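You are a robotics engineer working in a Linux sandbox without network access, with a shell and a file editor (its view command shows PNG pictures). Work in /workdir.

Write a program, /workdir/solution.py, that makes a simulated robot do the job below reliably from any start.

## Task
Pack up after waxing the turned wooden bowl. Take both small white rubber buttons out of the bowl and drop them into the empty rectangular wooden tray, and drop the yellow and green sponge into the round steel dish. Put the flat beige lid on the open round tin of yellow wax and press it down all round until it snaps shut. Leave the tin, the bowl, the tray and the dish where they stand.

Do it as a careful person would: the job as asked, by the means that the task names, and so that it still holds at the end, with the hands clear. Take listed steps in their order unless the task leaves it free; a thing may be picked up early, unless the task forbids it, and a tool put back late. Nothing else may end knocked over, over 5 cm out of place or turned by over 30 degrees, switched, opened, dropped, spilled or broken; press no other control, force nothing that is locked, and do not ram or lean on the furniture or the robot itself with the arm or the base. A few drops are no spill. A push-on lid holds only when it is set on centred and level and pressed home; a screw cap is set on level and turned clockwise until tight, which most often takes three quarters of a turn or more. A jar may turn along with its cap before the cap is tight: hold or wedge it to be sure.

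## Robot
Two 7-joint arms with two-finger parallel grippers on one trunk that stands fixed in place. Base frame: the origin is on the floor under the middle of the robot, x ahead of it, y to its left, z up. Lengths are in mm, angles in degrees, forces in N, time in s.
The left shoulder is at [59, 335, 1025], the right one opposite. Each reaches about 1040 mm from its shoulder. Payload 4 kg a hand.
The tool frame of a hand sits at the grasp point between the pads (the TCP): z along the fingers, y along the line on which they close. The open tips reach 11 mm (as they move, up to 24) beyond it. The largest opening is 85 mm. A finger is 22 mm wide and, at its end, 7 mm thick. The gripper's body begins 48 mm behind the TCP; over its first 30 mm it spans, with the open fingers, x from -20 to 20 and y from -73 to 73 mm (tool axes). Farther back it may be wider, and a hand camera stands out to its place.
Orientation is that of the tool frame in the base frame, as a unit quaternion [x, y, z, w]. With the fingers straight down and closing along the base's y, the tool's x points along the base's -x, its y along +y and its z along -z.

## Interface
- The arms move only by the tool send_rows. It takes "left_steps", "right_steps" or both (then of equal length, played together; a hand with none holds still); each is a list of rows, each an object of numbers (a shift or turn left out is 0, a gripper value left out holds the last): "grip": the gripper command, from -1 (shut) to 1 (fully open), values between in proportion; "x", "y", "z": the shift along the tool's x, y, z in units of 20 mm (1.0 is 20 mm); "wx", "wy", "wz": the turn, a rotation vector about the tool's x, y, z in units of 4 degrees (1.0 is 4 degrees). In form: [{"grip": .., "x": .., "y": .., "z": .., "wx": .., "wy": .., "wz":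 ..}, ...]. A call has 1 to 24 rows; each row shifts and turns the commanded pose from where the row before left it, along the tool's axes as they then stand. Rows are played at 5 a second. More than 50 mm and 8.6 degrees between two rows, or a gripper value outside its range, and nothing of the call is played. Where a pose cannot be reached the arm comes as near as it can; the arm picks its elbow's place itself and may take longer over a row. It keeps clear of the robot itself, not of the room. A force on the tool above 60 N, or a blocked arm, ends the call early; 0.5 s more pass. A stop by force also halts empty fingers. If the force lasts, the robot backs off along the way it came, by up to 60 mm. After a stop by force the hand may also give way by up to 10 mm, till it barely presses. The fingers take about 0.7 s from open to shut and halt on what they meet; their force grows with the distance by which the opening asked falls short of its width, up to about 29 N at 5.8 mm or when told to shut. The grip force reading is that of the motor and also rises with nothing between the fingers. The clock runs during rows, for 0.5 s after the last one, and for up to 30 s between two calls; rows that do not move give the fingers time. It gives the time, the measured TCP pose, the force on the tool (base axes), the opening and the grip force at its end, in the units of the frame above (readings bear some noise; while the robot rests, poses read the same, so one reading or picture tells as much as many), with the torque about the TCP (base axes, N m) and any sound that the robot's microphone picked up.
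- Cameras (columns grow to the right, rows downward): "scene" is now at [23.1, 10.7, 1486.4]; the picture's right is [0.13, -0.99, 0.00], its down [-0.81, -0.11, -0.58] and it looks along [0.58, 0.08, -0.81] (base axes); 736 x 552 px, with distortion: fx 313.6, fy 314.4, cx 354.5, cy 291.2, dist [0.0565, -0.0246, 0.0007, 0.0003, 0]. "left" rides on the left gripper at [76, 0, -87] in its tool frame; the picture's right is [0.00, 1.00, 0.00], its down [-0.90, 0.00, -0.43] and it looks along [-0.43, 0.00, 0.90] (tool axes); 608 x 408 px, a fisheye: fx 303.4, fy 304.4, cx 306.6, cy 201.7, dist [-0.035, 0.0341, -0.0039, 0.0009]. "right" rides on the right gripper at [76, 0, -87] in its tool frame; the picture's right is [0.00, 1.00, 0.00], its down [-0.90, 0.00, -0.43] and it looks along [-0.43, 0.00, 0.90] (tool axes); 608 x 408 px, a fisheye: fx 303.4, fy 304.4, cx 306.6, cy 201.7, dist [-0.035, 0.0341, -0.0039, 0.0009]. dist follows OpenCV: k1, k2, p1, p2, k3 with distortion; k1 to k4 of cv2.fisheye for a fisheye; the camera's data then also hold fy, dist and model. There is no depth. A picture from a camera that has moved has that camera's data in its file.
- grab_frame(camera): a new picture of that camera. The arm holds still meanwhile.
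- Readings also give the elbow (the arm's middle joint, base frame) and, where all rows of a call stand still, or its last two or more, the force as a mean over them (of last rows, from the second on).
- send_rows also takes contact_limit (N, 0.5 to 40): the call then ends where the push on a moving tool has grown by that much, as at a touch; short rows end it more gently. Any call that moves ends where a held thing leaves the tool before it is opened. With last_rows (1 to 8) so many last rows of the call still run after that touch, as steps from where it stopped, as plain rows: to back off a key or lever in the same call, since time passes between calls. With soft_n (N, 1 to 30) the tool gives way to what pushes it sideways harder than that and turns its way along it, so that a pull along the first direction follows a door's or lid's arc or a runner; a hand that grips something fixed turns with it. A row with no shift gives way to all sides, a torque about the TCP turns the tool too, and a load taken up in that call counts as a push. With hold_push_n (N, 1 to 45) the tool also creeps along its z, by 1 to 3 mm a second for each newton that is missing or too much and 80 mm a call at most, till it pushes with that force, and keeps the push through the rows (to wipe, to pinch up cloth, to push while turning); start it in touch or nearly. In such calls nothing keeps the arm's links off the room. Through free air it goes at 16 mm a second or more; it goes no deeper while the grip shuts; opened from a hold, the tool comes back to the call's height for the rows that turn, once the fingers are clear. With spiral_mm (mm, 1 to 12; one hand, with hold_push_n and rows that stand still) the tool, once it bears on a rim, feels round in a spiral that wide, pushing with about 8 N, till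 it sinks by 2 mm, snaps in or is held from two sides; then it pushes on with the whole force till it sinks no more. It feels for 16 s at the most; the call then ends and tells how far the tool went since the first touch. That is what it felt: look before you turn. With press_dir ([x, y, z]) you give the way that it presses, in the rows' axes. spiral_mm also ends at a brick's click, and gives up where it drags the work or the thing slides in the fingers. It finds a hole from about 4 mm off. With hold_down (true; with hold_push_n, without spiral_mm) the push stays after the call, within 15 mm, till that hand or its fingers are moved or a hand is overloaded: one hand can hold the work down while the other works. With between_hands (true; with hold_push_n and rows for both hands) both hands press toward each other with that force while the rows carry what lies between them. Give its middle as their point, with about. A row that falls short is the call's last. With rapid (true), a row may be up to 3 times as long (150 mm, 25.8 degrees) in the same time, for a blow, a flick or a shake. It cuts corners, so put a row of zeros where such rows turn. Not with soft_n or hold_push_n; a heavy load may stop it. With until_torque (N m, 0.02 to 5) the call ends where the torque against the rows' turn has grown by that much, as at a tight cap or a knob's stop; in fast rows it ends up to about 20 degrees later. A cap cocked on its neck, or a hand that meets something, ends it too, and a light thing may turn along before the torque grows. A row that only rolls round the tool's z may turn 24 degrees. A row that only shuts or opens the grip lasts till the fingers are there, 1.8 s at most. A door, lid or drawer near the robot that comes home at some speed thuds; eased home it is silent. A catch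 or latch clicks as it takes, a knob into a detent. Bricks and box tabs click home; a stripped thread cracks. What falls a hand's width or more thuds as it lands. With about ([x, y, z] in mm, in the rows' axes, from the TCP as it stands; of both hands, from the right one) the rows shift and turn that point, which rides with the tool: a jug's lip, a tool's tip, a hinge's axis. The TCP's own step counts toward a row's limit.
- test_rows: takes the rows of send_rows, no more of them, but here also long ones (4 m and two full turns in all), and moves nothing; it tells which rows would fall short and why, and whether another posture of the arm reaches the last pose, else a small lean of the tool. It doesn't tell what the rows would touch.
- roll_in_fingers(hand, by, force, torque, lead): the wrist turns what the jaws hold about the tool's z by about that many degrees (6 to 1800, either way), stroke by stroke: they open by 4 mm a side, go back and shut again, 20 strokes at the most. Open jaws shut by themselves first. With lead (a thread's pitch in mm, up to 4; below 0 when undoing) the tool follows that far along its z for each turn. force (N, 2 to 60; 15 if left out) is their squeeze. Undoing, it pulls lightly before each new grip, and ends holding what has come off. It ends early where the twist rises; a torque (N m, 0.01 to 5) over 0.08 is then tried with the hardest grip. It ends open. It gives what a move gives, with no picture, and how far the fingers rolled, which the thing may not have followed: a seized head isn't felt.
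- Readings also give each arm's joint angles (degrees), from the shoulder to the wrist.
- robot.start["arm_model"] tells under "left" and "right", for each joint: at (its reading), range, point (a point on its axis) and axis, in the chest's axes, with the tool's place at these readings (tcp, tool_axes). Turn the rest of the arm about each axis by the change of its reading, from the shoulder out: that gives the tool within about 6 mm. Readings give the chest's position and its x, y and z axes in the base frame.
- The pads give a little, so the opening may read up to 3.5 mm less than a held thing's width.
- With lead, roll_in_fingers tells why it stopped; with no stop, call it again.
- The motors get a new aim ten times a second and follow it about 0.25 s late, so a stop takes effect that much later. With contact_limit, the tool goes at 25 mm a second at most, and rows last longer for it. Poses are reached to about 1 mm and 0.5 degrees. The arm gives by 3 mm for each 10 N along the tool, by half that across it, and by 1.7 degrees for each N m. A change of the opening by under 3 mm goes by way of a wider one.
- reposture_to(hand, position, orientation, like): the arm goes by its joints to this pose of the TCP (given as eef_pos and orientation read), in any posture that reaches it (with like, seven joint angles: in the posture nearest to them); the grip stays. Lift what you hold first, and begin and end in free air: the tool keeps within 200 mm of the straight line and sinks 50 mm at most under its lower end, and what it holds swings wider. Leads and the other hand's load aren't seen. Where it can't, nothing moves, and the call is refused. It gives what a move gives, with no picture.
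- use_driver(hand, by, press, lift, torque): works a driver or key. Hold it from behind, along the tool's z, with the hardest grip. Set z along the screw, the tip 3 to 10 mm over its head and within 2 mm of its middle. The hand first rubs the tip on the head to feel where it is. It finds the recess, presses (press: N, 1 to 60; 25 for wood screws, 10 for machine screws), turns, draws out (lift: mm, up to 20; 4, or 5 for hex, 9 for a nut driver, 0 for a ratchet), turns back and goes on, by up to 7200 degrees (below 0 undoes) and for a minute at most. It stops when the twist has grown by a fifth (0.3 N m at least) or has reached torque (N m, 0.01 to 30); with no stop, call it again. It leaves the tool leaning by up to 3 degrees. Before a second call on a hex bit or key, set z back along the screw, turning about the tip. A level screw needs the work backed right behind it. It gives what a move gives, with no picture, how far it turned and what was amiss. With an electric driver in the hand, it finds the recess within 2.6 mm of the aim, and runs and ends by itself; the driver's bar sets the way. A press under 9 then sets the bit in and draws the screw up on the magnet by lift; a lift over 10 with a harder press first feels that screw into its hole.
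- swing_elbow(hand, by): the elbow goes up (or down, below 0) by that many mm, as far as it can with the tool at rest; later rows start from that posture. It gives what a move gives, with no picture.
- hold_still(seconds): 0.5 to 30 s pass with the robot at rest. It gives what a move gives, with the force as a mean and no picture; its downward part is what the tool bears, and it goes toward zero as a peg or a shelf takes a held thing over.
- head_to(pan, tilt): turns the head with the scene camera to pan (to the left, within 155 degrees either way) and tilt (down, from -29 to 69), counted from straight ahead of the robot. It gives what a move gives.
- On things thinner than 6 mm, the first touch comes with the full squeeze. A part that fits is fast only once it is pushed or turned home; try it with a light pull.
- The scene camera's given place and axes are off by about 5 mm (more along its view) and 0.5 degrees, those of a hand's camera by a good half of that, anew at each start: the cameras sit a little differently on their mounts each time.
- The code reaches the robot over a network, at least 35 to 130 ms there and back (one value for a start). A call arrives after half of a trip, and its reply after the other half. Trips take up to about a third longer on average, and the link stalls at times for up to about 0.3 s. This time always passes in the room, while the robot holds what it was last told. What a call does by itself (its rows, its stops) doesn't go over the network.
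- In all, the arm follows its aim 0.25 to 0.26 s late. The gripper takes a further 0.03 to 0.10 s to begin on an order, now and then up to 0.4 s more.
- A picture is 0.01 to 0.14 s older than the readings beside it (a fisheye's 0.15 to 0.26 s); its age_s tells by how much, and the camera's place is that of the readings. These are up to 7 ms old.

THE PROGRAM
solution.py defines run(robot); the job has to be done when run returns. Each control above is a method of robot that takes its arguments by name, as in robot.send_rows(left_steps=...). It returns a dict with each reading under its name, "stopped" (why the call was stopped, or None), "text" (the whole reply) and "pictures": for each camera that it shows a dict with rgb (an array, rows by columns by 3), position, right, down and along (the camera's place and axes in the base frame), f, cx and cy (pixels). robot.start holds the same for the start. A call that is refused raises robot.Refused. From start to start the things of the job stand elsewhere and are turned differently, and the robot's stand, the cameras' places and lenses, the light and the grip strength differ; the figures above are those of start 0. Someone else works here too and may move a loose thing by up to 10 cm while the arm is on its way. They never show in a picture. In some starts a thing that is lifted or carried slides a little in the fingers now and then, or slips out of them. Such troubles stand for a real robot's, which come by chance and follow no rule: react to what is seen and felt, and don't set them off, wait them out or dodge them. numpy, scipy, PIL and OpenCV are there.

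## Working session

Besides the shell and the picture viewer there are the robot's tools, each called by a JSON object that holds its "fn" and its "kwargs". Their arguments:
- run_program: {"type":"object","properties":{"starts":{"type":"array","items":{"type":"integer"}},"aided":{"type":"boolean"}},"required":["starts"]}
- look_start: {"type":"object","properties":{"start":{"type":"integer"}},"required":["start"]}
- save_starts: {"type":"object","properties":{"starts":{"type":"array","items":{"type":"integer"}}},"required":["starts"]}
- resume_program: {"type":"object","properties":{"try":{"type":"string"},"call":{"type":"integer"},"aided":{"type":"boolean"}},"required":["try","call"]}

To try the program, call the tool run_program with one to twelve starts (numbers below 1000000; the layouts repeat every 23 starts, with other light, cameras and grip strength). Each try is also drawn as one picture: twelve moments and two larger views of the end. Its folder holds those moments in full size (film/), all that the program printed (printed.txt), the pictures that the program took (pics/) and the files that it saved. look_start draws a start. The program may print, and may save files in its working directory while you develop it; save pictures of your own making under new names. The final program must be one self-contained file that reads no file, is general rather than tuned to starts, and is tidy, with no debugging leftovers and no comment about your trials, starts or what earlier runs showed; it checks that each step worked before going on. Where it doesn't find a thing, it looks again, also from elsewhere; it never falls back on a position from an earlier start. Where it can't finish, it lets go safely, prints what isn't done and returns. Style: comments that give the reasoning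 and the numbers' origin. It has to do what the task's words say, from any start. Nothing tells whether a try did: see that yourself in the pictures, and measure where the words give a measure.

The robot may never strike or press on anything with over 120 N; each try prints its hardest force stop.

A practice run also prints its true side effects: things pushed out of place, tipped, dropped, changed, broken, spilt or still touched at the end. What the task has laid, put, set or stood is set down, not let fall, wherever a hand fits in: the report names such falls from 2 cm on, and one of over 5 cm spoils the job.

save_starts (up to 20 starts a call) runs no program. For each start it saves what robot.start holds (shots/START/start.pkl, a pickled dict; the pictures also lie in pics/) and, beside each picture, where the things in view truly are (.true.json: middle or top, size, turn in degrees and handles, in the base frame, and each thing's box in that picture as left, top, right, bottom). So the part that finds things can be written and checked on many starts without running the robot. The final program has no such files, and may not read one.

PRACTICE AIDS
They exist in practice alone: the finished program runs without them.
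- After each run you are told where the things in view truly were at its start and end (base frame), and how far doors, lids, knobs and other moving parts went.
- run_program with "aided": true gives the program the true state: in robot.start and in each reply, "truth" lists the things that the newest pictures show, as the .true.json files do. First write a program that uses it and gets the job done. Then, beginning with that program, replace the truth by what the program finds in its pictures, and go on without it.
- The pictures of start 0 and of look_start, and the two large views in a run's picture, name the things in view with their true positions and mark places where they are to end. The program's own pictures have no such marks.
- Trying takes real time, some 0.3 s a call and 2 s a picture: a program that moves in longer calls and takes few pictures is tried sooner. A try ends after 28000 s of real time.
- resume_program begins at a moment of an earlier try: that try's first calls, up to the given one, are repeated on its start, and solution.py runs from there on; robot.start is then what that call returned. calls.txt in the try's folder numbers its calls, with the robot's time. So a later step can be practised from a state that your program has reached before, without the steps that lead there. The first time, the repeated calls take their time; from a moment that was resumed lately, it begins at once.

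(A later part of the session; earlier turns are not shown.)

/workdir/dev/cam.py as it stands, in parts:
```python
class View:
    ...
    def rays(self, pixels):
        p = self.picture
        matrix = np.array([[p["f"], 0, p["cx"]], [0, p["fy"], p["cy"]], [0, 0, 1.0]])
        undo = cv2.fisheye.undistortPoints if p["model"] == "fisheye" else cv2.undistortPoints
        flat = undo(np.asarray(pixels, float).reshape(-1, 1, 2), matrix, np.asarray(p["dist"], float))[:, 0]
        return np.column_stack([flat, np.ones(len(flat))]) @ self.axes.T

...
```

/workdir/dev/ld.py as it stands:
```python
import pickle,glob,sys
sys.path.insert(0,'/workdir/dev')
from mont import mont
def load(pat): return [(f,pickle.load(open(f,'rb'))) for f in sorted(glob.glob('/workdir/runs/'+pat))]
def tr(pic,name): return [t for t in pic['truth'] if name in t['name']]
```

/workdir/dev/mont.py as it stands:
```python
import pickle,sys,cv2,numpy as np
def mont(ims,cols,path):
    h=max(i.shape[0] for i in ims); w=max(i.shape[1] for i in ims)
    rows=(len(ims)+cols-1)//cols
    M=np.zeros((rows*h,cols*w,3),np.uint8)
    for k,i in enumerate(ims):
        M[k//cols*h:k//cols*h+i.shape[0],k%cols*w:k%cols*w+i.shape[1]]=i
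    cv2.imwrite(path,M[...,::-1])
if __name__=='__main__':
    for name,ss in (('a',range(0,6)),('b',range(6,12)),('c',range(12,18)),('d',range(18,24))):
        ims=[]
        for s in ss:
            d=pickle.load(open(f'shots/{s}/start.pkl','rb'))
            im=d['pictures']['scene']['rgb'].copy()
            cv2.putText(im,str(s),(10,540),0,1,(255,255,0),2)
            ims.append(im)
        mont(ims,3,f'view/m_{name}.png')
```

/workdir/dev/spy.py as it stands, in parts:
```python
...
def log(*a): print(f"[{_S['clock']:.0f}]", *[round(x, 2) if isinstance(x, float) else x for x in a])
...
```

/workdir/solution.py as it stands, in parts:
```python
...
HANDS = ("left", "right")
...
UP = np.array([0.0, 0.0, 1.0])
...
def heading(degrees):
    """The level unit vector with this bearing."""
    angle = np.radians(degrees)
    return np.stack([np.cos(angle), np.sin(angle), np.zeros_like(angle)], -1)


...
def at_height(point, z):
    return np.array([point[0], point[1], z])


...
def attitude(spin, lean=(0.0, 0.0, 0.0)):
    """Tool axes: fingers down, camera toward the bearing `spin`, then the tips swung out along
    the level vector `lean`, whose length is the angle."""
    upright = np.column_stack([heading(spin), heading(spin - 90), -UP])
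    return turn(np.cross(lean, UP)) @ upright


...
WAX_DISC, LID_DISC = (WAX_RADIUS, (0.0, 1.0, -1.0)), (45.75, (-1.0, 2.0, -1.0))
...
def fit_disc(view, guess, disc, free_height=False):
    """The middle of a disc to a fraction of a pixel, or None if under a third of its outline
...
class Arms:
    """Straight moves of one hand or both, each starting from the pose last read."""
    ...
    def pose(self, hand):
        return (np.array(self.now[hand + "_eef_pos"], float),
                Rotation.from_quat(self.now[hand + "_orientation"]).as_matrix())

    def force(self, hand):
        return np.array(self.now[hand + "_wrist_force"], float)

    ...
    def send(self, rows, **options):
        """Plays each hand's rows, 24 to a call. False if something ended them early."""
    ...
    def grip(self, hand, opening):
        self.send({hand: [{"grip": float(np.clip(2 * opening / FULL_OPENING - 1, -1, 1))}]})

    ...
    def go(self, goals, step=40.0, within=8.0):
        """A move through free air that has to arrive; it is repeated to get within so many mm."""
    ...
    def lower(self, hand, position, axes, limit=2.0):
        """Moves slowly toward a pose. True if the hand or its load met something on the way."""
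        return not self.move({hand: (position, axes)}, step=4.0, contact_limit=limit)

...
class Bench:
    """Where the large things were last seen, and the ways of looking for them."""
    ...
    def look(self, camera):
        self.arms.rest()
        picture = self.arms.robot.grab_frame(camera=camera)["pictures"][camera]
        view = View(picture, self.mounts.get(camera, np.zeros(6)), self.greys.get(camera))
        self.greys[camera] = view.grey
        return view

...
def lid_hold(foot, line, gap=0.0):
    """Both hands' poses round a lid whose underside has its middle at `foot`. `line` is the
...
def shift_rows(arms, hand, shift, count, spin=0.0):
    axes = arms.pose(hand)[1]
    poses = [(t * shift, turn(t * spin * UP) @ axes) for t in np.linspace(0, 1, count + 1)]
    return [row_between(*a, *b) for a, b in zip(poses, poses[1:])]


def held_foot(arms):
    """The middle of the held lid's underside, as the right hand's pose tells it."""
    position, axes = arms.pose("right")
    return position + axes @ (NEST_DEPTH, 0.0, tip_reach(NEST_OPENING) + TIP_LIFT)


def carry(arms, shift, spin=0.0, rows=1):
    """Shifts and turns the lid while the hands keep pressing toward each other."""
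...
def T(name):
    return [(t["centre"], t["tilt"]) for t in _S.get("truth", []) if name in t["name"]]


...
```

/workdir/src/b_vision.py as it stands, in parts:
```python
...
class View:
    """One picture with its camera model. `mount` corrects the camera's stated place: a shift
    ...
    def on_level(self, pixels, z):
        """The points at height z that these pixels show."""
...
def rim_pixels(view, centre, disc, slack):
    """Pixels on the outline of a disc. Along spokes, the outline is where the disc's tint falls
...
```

{"fn": "resume_program", "kwargs": {"try": "013_start5", "call": 72, "aided": true}}

```text
start 5: the program ran to its end; ended at 230 s after 112 calls; force stops 0; side effects: wax tin lid is still touched; picture: runs/015_start5/film.png
truly, at the start (base frame, mm): tin of beeswax polish middle [628.0, -96.0, 927.0], turned -147.0 degrees; rubber gripping button middle [728.0, 180.0, 874.0], turned -90.0 degrees; button tray middle [692.0, 447.0, 863.0], turned -1.0 degrees; rubber gripping button middle [772.0, 180.0, 874.0], turned -90.0 degrees; waxing sponge middle [750.0, 132.0, 870.0]; steel parts dish middle [830.0, -120.0, 873.0], turned -90.0 degrees; drilled plywood strip middle [600.0, -550.0, 858.0], turned -90.0 degrees; turned cherry bowl middle [750.0, 150.0, 882.0], turned -90.0 degrees
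truly, at the end (base frame, mm): tin of beeswax polish middle [626.0, -95.0, 927.0], turned -147.0 degrees; rubber gripping button middle [728.0, 180.0, 874.0], turned -90.0 degrees; button tray middle [692.0, 447.0, 863.0], turned -1.0 degrees; rubber gripping button middle [772.0, 180.0, 874.0], turned -90.0 degrees; waxing sponge middle [750.0, 132.0, 870.0]; steel parts dish middle [830.0, -120.0, 873.0], turned -90.0 degrees; wax tin lid middle [625.0, -95.0, 949.0], turned -112.0 degrees; cherry bowl blank middle [630.0, -100.0, 882.0], turned -90.0 degrees; turned cherry bowl middle [750.0, 150.0, 882.0], turned -90.0 degrees; drilled plywood strip middle [785.0, -350.0, 858.0], turned -94.0 degrees; tool drawer middle [679.0, 100.0, 719.0], slid to 0.0 (shut 0.0, open 330.0); slotted anvil plate middle [935.0, -361.0, 898.0], turned to 0.0 degrees (shut 0.0, open 270.0); long chuck key middle [1046.0, -123.0, 859.0], turned -82.0 degrees; finishing drawer middle [679.0, -440.0, 719.0], slid to 0.0 (shut 0.0, open 330.0); third plywood jaw middle [959.0, 135.0, 935.0], slid to 0.0 (shut 0.0, open 18.0); press ram middle [949.0, -360.0, 1054.0], slid to 0.0 (shut 0.0, open 29.0)
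truly, parts that move: tool drawer slides from 0 (shut) to 330 (open) mm: 0 at the start, 0 to 0 on the way, 0 at the end; slotted anvil plate turns from 0 (shut) to 270 (open) degrees: 0 at the start, 0 to 0 on the way, 0 at the end; press ram slides from 0 (shut) to 29 (open) mm: 0 at the start, 0 to 0 on the way, 0 at the end; finishing drawer slides from 0 (shut) to 330 (open) mm: 0 at the start, 0 to 0 on the way, 0 at the end; third plywood jaw slides from 0 (shut) to 18 (open) mm: 0 at the start, 0 to 0 on the way, 0 at the end
[127] d 0.0 0.0 [  0.4   0.4 938. ] [-0.1  0.  -0.5] [ -0.3   0.2 936.6] [1.3 1.3 3.9] [ -0.5   0.1 934.9] [0.5 0.1 7.3] sq 7.55 [([628.0, -96.0, 927.0], 0), ([626.0, -95.0, 941.0], 6)]
[138] d 1.5 -0.0 [  1.2  -0.3 936.8] [ 0.1 -0.6  0.2] [  1.5   0.2 936.2] [-0.5  0.8 -0.2] [  1.7   0.3 935.9] [ 0.3 -1.1  4.6] sq 7.02 [([627.0, -95.0, 927.0], 0), ([626.0, -93.0, 942.0], 6)]
[150] MOVED wax tin lid [626. -93. 942.] -> [627. -97. 943.] since 138.5 hands [57, 54]
[150] d -1.5 0.0 [ -1.3  -0.2 937.6] [ 0.7  0.2 -1.4] [ -1.4  -0.2 935.5] [-0.2 -0.5  2.3] [ -1.7   0.6 933.1] [-0.4  0.5  4. ] sq 8.6 [([628.0, -95.0, 927.0], 0), ([627.0, -97.0, 943.0], 2)]
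[161] d -0.0 1.5 [ -0.3   0.8 937.6] [0.  0.4 0.7] [  0.    0.6 934.5] [-1.2 -0.6 -0.7] [ -0.3   2.2 933.4] [-1.3 -0.5 -0.2] sq 7.74 [([628.0, -95.0, 927.0], 0), ([628.0, -95.0, 942.0], 2)]
[172] d 0.0 -1.5 [  0.   -1.3 936. ] [0.2 0.  0.8] [  0.4  -1.6 936. ] [ 0.7 -0.5 -1. ] [ -0.2  -1.1 933.1] [ 0.7 -1.   3.6] sq 8.95 [([628.0, -95.0, 927.0], 0), ([625.0, -96.0, 943.0], 2)]
[183] MOVED wax tin lid [625. -96. 943.] -> [625. -92. 944.] since 172.0 hands [63, 48]
[183] d 3.0 -0.0 [  3.1   0.3 937.4] [-0.8 -0.5 -0.4] [  2.5   0.2 935.9] [ 2.  -0.1  0.6] [  2.7   0.2 935.7] [ 0.7 -1.8  4.1] sq 7.56 [([627.0, -95.0, 927.0], 0), ([625.0, -92.0, 944.0], 4)]
[194] MOVED wax tin lid [625. -92. 944.] -> [626. -98. 944.] since 183.2 hands [55, 56]
[194] d -3.0 0.0 [ -3.7   0.5 937.3] [0.1 0.  0.5] [ -2.9  -0.2 934.6] [-0.7  0.2  2.1] [ -2.5  -1.1 933.2] [0.8 0.6 2. ] sq 7.92 [([627.0, -95.0, 927.0], 0), ([626.0, -98.0, 944.0], 1)]
[206] MOVED wax tin lid [626. -98. 944.] -> [630. -95. 944.] since 194.3 hands [63, 49]
[206] d -0.0 3.0 [ -0.1   2.8 937.5] [ 0.7 -0.1  1.1] [  0.5   3.1 934.6] [ 1.5 -0.4  0.6] [ -0.8   4.3 933.9] [0.1 0.9 1.4] sq 9.79 [([627.0, -95.0, 927.0], 0), ([630.0, -95.0, 944.0], 1)]
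[218] MOVED wax tin lid [630. -95. 944.] -> [623. -96. 944.] since 206.5 hands [60, 51]
[218] d 0.0 -3.0 [ -0.2  -2.9 937.3] [ 0.3  0.7 -0.6] [ -0.1  -2.2 935. ] [-0.4  0.1  0.4] [ -0.3  -2.7 934.8] [0.3 0.6 4.2] sq 9.17 [([627.0, -95.0, 927.0], 0), ([623.0, -96.0, 944.0], 2)]
[229] d 0.0 0.0 [  0.5   0.2 937.1] [ 0.   0.  -0.2] [ -1.    0.1 934.6] [-0.4  0.1  1.8] [  0.5   0.  933.8] [-0.5  0.2  0.5] sq 7.78 [([626.0, -95.0, 927.0], 0), ([626.0, -95.0, 943.0], 2)]
```

```bash
cd /workdir && cat > dev/e9.py <<'EOF'


def both(arms, shift, count, **o):
    return arms.send({h: shift_rows(arms, h, np.array(shift, float), count) for h in HANDS}, **o)

def run(robot):
    arms = Arms(robot); bench = Bench(arms)
    bench.mounts["right"] = np.array([3.3, -0.8, 6.7, 0, 0.2, -0.5]); tin = np.array([627.1, -95.8, 939.0])
    line = 105.; u = heading(105); v = heading(15)
    def level():
        sag = 5.0 - (arms.pose("left")[0][2] - arms.pose("right")[0][2])
        if abs(sag) > 1: arms.send({"left": shift_rows(arms, "left", sag * UP, 2)})
    def see(guess):
        top = fit_disc(bench.look("right"), guess, LID_DISC, True); return top
    for d in OFFS(u, v):
        level()
        for k in range(4):
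            top = see(held_foot(arms) + 10 * UP); e = at_height(tin + d, 950) - top
            log("  align", e, fit_disc.dbg)
            if np.linalg.norm(e[:2]) < 0.5 and abs(e[2]) < 1.5: break
            both(arms, e, 2)
        both(arms, (946 - top[2]) * UP, 3)
        top = see(held_foot(arms) + 10 * UP)
        log("d", d, "down", top - tin, arms.force("left") + arms.force("right"), T("tin"))
        arms.send({h: shift_rows(arms, h, s * 12 * u, 4) for h, s in zip(HANDS, (1, -1))})
        top = see(top); log("  free", top - tin, fit_disc.dbg, T("tin"))
        if top[2] > 944.5:
            arms.go({"left": lid_hold(tin + 60 * UP, line, 130)["left"], "right": lid_hold(tin + 25 * UP, line, 8)["right"]})
            arms.grip("right", 0); ax = attitude(line)
            arms.go({"right": (top + 30 * UP, ax)}, within=1)
            arms.lower("right", top + 10 * UP, ax); log("  touch", arms.pose("right")[0] - [0, 0, 23.8])
            arms.send({"right": [{"z": 0.0}] * 8}, hold_push_n=6, spiral_mm=6)
            log("  spiral", arms.pose("right")[0] - [0, 0, 23.8], [l for l in arms.now["text"].split("\n") if not l.startswith(("left", "right", "clock", "chest", "head"))])
            arms.go({"right": (top + 40 * UP, ax)}); arms.grip("right", 50)
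            arms.go({"right": lid_hold(tin + 25 * UP, line, 8)["right"]})
            top = see(top); log("  after", top - tin, T("tin"))
        foot = top - 10 * UP
        tin = at_height(top, 939) if top[2] < 944.5 else tin
        arms.go(lid_hold(foot + 0.5 * UP, line, 5), step=10, within=1); arms.go(lid_hold(foot + 0.5 * UP, line, 0), step=3, within=1)
        carry(arms, 0 * UP, rows=10); carry(arms, 10 * UP, rows=5)
OFFS = lambda u, v: [0 * u, 2 * u, -2 * u, 2 * v, 4 * u, -4 * v, -4 * u]
EOF
cat src/[a-g]*.py dev/e9.py dev/spy.py > solution.py
```

```text
(no output)
```

{"fn": "resume_program", "kwargs": {"try": "013_start5", "call": 72, "aided": true}}

```text
start 5: the program ran to its end; ended at 281 s after 151 calls; force stops 0; side effects: wax tin lid is still touched; picture: runs/016_start5/film.png
truly, at the start (base frame, mm): tin of beeswax polish middle [628.0, -96.0, 927.0], turned -147.0 degrees; rubber gripping button middle [728.0, 180.0, 874.0], turned -90.0 degrees; button tray middle [692.0, 447.0, 863.0], turned -1.0 degrees; rubber gripping button middle [772.0, 180.0, 874.0], turned -90.0 degrees; waxing sponge middle [750.0, 132.0, 870.0]; steel parts dish middle [830.0, -120.0, 873.0], turned -90.0 degrees; drilled plywood strip middle [600.0, -550.0, 858.0], turned -90.0 degrees; turned cherry bowl middle [750.0, 150.0, 882.0], turned -90.0 degrees
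truly, at the end (base frame, mm): tin of beeswax polish middle [622.0, -80.0, 935.0], turned -146.0 degrees; rubber gripping button middle [728.0, 180.0, 874.0], turned -90.0 degrees; button tray middle [692.0, 447.0, 863.0], turned -1.0 degrees; rubber gripping button middle [772.0, 180.0, 874.0], turned -90.0 degrees; waxing sponge middle [750.0, 132.0, 870.0]; steel parts dish middle [830.0, -120.0, 873.0], turned -90.0 degrees; wax tin lid middle [622.0, -80.0, 946.0], turned -113.0 degrees; cherry bowl blank middle [630.0, -100.0, 882.0], turned -90.0 degrees; turned cherry bowl middle [750.0, 150.0, 882.0], turned -90.0 degrees; tool drawer middle [679.0, 100.0, 719.0], slid to 0.0 (shut 0.0, open 330.0); drilled plywood strip middle [785.0, -350.0, 858.0], turned -94.0 degrees; long chuck key middle [1046.0, -123.0, 859.0], turned -82.0 degrees; slotted anvil plate middle [935.0, -361.0, 898.0], turned to 0.0 degrees (shut 0.0, open 270.0); third plywood jaw middle [959.0, 135.0, 935.0], slid to 0.0 (shut 0.0, open 18.0); finishing drawer middle [679.0, -440.0, 719.0], slid to 0.0 (shut 0.0, open 330.0); press ram middle [949.0, -360.0, 1054.0], slid to 0.0 (shut 0.0, open 29.0)
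truly, parts that move: tool drawer slides from 0 (shut) to 330 (open) mm: 0 at the start, 0 to 0 on the way, 0 at the end; slotted anvil plate turns from 0 (shut) to 270 (open) degrees: 0 at the start, 0 to 0 on the way, 0 at the end; press ram slides from 0 (shut) to 29 (open) mm: 0 at the start, 0 to 0 on the way, 0 at the end; finishing drawer slides from 0 (shut) to 330 (open) mm: 0 at the start, 0 to 0 on the way, 0 at the end; third plywood jaw slides from 0 (shut) to 18 (open) mm: 0 at the start, 0 to 0 on the way, 0 at the end; fourth plywood jaw slides from 0 (shut) to 18 (open) mm: -0 at the start, -0 to -0 on the way, -0 at the end
627. -95. 927.] -> [632. -90. 927.] since 125.1 hands [212, 84]
[153]   after [4.7 5.7 2.7] [([632.0, -90.0, 927.0], 0), ([632.0, -91.0, 937.0], 0)]
[164]   align [-1.5  2.2 -0.5] (157, 950.52, 0.02)
[167]   align [-0.2  0.4 -0.1] (158, 950.11, 0.02)
[169] d [-0.5  1.9  0. ] down [-0.4  1.8  7.2] [ 1.2  0.  -2.4] [([631.0, -89.0, 931.0], 1), ([632.0, -89.0, 942.0], 1)]
[172]   free [-2.7  3.   2.6] (151, 941.58, 0.02) [([629.0, -87.0, 927.0], 0), ([630.0, -88.0, 937.0], 0)]
[183]   align [-1.  -2.4 -0.9] (157, 950.89, 0.01)
[185]   align [-0.1 -0.5 -0.3] (157, 950.35, 0.01)
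[187] d [ 0.5 -1.9 -0. ] down [ 0.1 -2.2  6.5] [ 0.4  0.5 -1.6] [([629.0, -89.0, 930.0], 1), ([629.0, -89.0, 941.0], 1)]
[190]   free [-0.2 -1.6  2.3] (150, 941.33, 0.02) [([629.0, -89.0, 927.0], 0), ([629.0, -89.0, 937.0], 0)]
[201]   align [ 1.6  0.6 -1.1] (157, 951.06, 0.01)
[204]   align [ 0.  -0.2  0.4] (157, 949.57, 0.0)
[206] d [1.9 0.5 0. ] down [2.1 1.  7.7] [ 0.3  0.9 -0.7] [([631.0, -88.0, 932.0], 0), ([631.0, -88.0, 943.0], 0)]
[209]   free [0.6 2.7 2.6] (154, 941.6, 0.01) [([630.0, -87.0, 927.0], 0), ([630.0, -87.0, 937.0], 0)]
[220]   align [-2.4  3.2 -1.1] (157, 951.1, 0.02)
[222] MOVED tin of beeswax polish [631. -86. 936.] -> [628. -83. 936.] since 219.7 hands [68, 54]
[222]   align [ 0.3  0.7 -0.6] (156, 950.58, 0.01)
[224]   align [-0.6 -0.   0. ] (157, 949.97, 0.02)
[227]   align [ 0.4 -0.3  0.5] (157, 949.49, 0.02)
[229] d [-1.   3.9  0. ] down [-1.9  4.4  7.4] [ 0.3 -1.5 -0.6] [([628.0, -82.0, 932.0], 0), ([628.0, -82.0, 942.0], 0)]
[232]   free [-2.1  5.5  2.5] (154, 941.52, 0.02) [([628.0, -81.0, 927.0], 0), ([628.0, -81.0, 937.0], 0)]
[242]   align [-4.8 -0.9 -1.3] (157, 951.33, 0.02)
[244] MOVED wax tin lid [629. -81. 947.] -> [625. -82. 946.] since 241.8 hands [61, 52]
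[244]   align [-1.3 -0.1 -0.6] (156, 950.6, 0.0)
[246]   align [0.8 0.8 0.3] (158, 949.72, 0.01)
[249]   align [ 0.2 -0.3  0.2] (156, 949.84, 0.02)
[251] d [-3.9 -1.  -0. ] down [-4.2 -0.4  6.7] [ 0.6 -0.1 -1.1] [([623.0, -81.0, 931.0], 1), ([623.0, -82.0, 941.0], 1)]
[254]   free [-5.7  2.3  2.5] (149, 941.5, 0.02) [([622.0, -78.0, 927.0], 0), ([622.0, -79.0, 937.0], 0)]
[264]   align [ 0.4 -3.8  0. ] (155, 949.97, 0.02)
[266]   align [ 0.3 -0.3 -0.3] (155, 950.33, 0.02)
[268] d [ 1.  -3.9 -0. ] down [ 1.  -3.9  6.4] [ 0.1 -0.2 -0.5] [([623.0, -82.0, 930.0], 1), ([623.0, -82.0, 941.0], 1)]
[271]   free [-0.6 -2.3  2.3] (152, 941.34, 0.0) [([621.0, -81.0, 927.0], 0), ([621.0, -81.0, 937.0], 0)]
```

```bash
cd /workdir && head -14 runs/016_start5/printed.txt | cut -c1-600
```

```text
[118]   align [ 1.7 -0.2 -6.6] (157, 956.61, 0.01)
[120]   align [ 0.1  0.1 -0.2] (158, 950.17, 0.01)
[122] d [-0.  0.  0.] down [0.6 0.4 8. ] [-0.5 -0.9  4.5] [([628.0, -96.0, 927.0], 0), ([628.0, -96.0, 943.0], 1)]
[125]   free [0.  0.4 6.5] (147, 945.45, 0.2) [([627.0, -95.0, 927.0], 0), ([625.0, -95.0, 941.0], 6)]
[131]   touch [626.1 -94.7 946.3]
[148]   spiral [632.3 -90.2 942.1] ['the right tool went since the first touch: [6.2, 4.4, -2.8]']
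[149] HEARD 18 heard: snap
[153] MOVED tin of beeswax polish [627. -95. 927.] -> [632. -90. 927.] since 125.1 hands [212, 84]
[153]   after [4.7 5.7 2.7] [([632.0, -90.0, 927.0], 0), ([632.0, -91.0, 937.0], 0)]
[164]   align [-1.5  2.2 -0.5] (157, 950.52, 0.02)
[167]   align [-0.2  0.4 -0.1] (158, 950.11, 0.02)
[169] d [-0.5  1.9  0. ] down [-0.4  1.8  7.2] [ 1.2  0.  -2.4] [([631.0, -89.0, 931.0], 1), ([632.0, -89.0, 942.0], 1)]
[172]   free [-2.7  3.   2.6] (151, 941.58, 0.02) [([629.0, -87.0, 927.0], 0), ([630.0, -88.0, 937.0], 0)]
[183]   align [-1.  -2.4 -0.9] (157, 950.89, 0.01)
```

```bash
cd /workdir && cat > dev/t12.py <<'EOF'
for f in 'a_head b_vision'.split(): exec(open(f'src/{f}.py').read())
exec(open('dev/ld.py').read())
np.set_printoptions(precision=2,suppress=True,linewidth=200)
def fit5(view,top):
    px=rim_pixels(view,top,LID_DISC,4.0); rays=view.on_level(px,top[2])-view.eye
    def mis(x):
        n=np.array([-x[3],-x[4],1.]); p=view.eye+rays*(((x[:3]-view.eye)@n)/(rays@n))[:,None]
        return np.linalg.norm(p-x[:3],axis=1)-LID_DISC[0]
    R=[least_squares(mis,np.r_[top,0.1*heading(a)[:2]],loss='cauchy',f_scale=.2,x_scale=[1,1,1,.02,.02]) for a in (0,90,180,270)]
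    R.sort(key=lambda r:r.cost)
    return [(r.x[:3],np.degrees(r.x[3:]),round(r.cost,3)) for r in (R[0],R[-1])]
M=np.array([3.3, -0.8, 6.7, 0, 0.2, -0.5])
ims=[]
for f,p in load('013_start5/snap_0[567]*right*')+load('015*/snap*right*')+load('016*/snap_0[012]*right*'):
    v=View(p,M); l=tr(p,'wax tin lid')[0]; top=np.array(l['centre'])+5*UP
    c=fit_disc(v,top,LID_DISC,True)
    if c is None: print(f,'none'); continue
    a,b=fit5(v,c); print(f[14:-10],l['tilt'],l['centre'],tr(p,'tin of') and tr(p,'tin of')[0]['centre'][:2],c,'|',*a,'|',b[1],b[2])
    if '016' in f: ims.append(p['rgb'])
mont(ims[2:6],2,'view/a.png')
EOF
python3 dev/t12.py
```

```text
013_start5/snap_054 0 [580.0, -290.0, 855.0] [628.0, -96.0] [ 579.63 -289.8   859.08] | [ 579.79 -290.14  859.33] [-0.66  1.37] 1.237 | [-0.66  1.37] 1.237
013_start5/snap_068 5 [627.0, -97.0, 950.0] [628.0, -96.0] [627.06 -97.46 954.76] | [626.63 -95.96 954.12] [ 1.23 -4.35] 0.735 | [ 1.23 -4.35] 0.735
013_start5/snap_071 0 [627.0, -97.0, 953.0] [628.0, -96.0] [626.5  -96.09 956.99] | [626.78 -96.33 957.11] [-0.69  0.62] 0.742 | [-0.69  0.62] 0.742
013_start5/snap_074 0 [627.0, -97.0, 953.0] [628.0, -96.0] [626.48 -96.11 956.92] | [626.73 -96.35 957.04] [-0.59  0.65] 0.779 | [-0.59  0.65] 0.779
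015_start5/snap_011 6 [626.0, -95.0, 941.0] [628.0, -96.0] [627.6  -96.11 945.56] | [625.62 -95.03 945.15] [ 4.94 -2.51] 0.704 | [ 4.94 -2.51] 0.704
015_start5/snap_022 6 [626.0, -93.0, 942.0] [627.0, -95.0] [626.58 -94.56 946.57] | [624.86 -92.98 945.86] [ 4.41 -4.18] 0.562 | [ 4.41 -4.18] 0.562
015_start5/snap_033 2 [627.0, -97.0, 943.0] [628.0, -95.0] [627.3  -95.99 947.29] | [626.94 -96.34 947.44] [0.87 0.9 ] 0.62 | [0.87 0.9 ] 0.62
015_start5/snap_044 2 [628.0, -95.0, 942.0] [628.0, -95.0] [628.42 -94.62 946.64] | [627.81 -94.33 946.47] [ 1.53 -0.68] 0.822 | [ 1.53 -0.68] 0.822
015_start5/snap_055 2 [625.0, -96.0, 943.0] [628.0, -95.0] [625.16 -95.02 946.81] | [624.57 -95.23 946.87] [1.47 0.57] 0.721 | [1.47 0.57] 0.721
015_start5/snap_066 4 [625.0, -92.0, 944.0] [627.0, -95.0] [625.74 -92.86 948.31] | [624.57 -91.95 947.86] [ 2.94 -2.31] 0.774 | [ 2.94 -2.31] 0.774
015_start5/snap_077 1 [626.0, -98.0, 944.0] [627.0, -95.0] [625.74 -97.4  947.7 ] | [625.66 -97.5  947.72] [0.23 0.23] 0.47 | [0.23 0.23] 0.47
015_start5/snap_089 1 [630.0, -95.0, 944.0] [627.0, -95.0] [630.   -94.39 948.26] | [629.94 -94.34 948.23] [ 0.16 -0.11] 0.54 | [ 0.16 -0.11] 0.54
015_start5/snap_100 2 [623.0, -96.0, 944.0] [627.0, -95.0] [623.45 -96.44 948.44] | [623.13 -96.11 948.27] [ 0.83 -0.85] 0.758 | [ 0.83 -0.85] 0.758
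015_start5/snap_111 2 [626.0, -95.0, 943.0] [626.0, -95.0] [625.64 -94.97 947.46] | [625.34 -94.63 947.26] [ 0.81 -0.91] 0.773 | [ 0.81 -0.91] 0.773
016_start5/snap_002 0 [626.0, -96.0, 952.0] [628.0, -96.0] [625.4  -95.63 956.6 ] | [625.54 -95.69 956.67] [-0.35  0.22] 0.668 | [-0.35  0.22] 0.668
016_start5/snap_005 0 [627.0, -96.0, 946.0] [628.0, -96.0] [626.97 -95.94 950.17] | [627.11 -95.9  950.15] [-0.38 -0.1 ] 0.682 | [-0.38 -0.1 ] 0.682
016_start5/snap_008 1 [628.0, -96.0, 943.0] [628.0, -96.0] [627.7  -95.36 947.03] | [627.64 -95.36 947.03] [0.17 0.01] 0.663 | [0.17 0.01] 0.663
016_start5/snap_011 6 [625.0, -95.0, 941.0] [627.0, -95.0] [627.12 -95.43 945.46] | [625.   -94.95 945.54] [ 5.1  -0.51] 0.602 | [ 5.1  -0.51] 0.602
016_start5/snap_022 0 [632.0, -91.0, 937.0] [632.0, -90.0] [631.8  -90.15 941.69] | [630.72 -87.39 941.47] [ 3.81 -9.79] 0.528 | [0.25 0.97] 0.57
```

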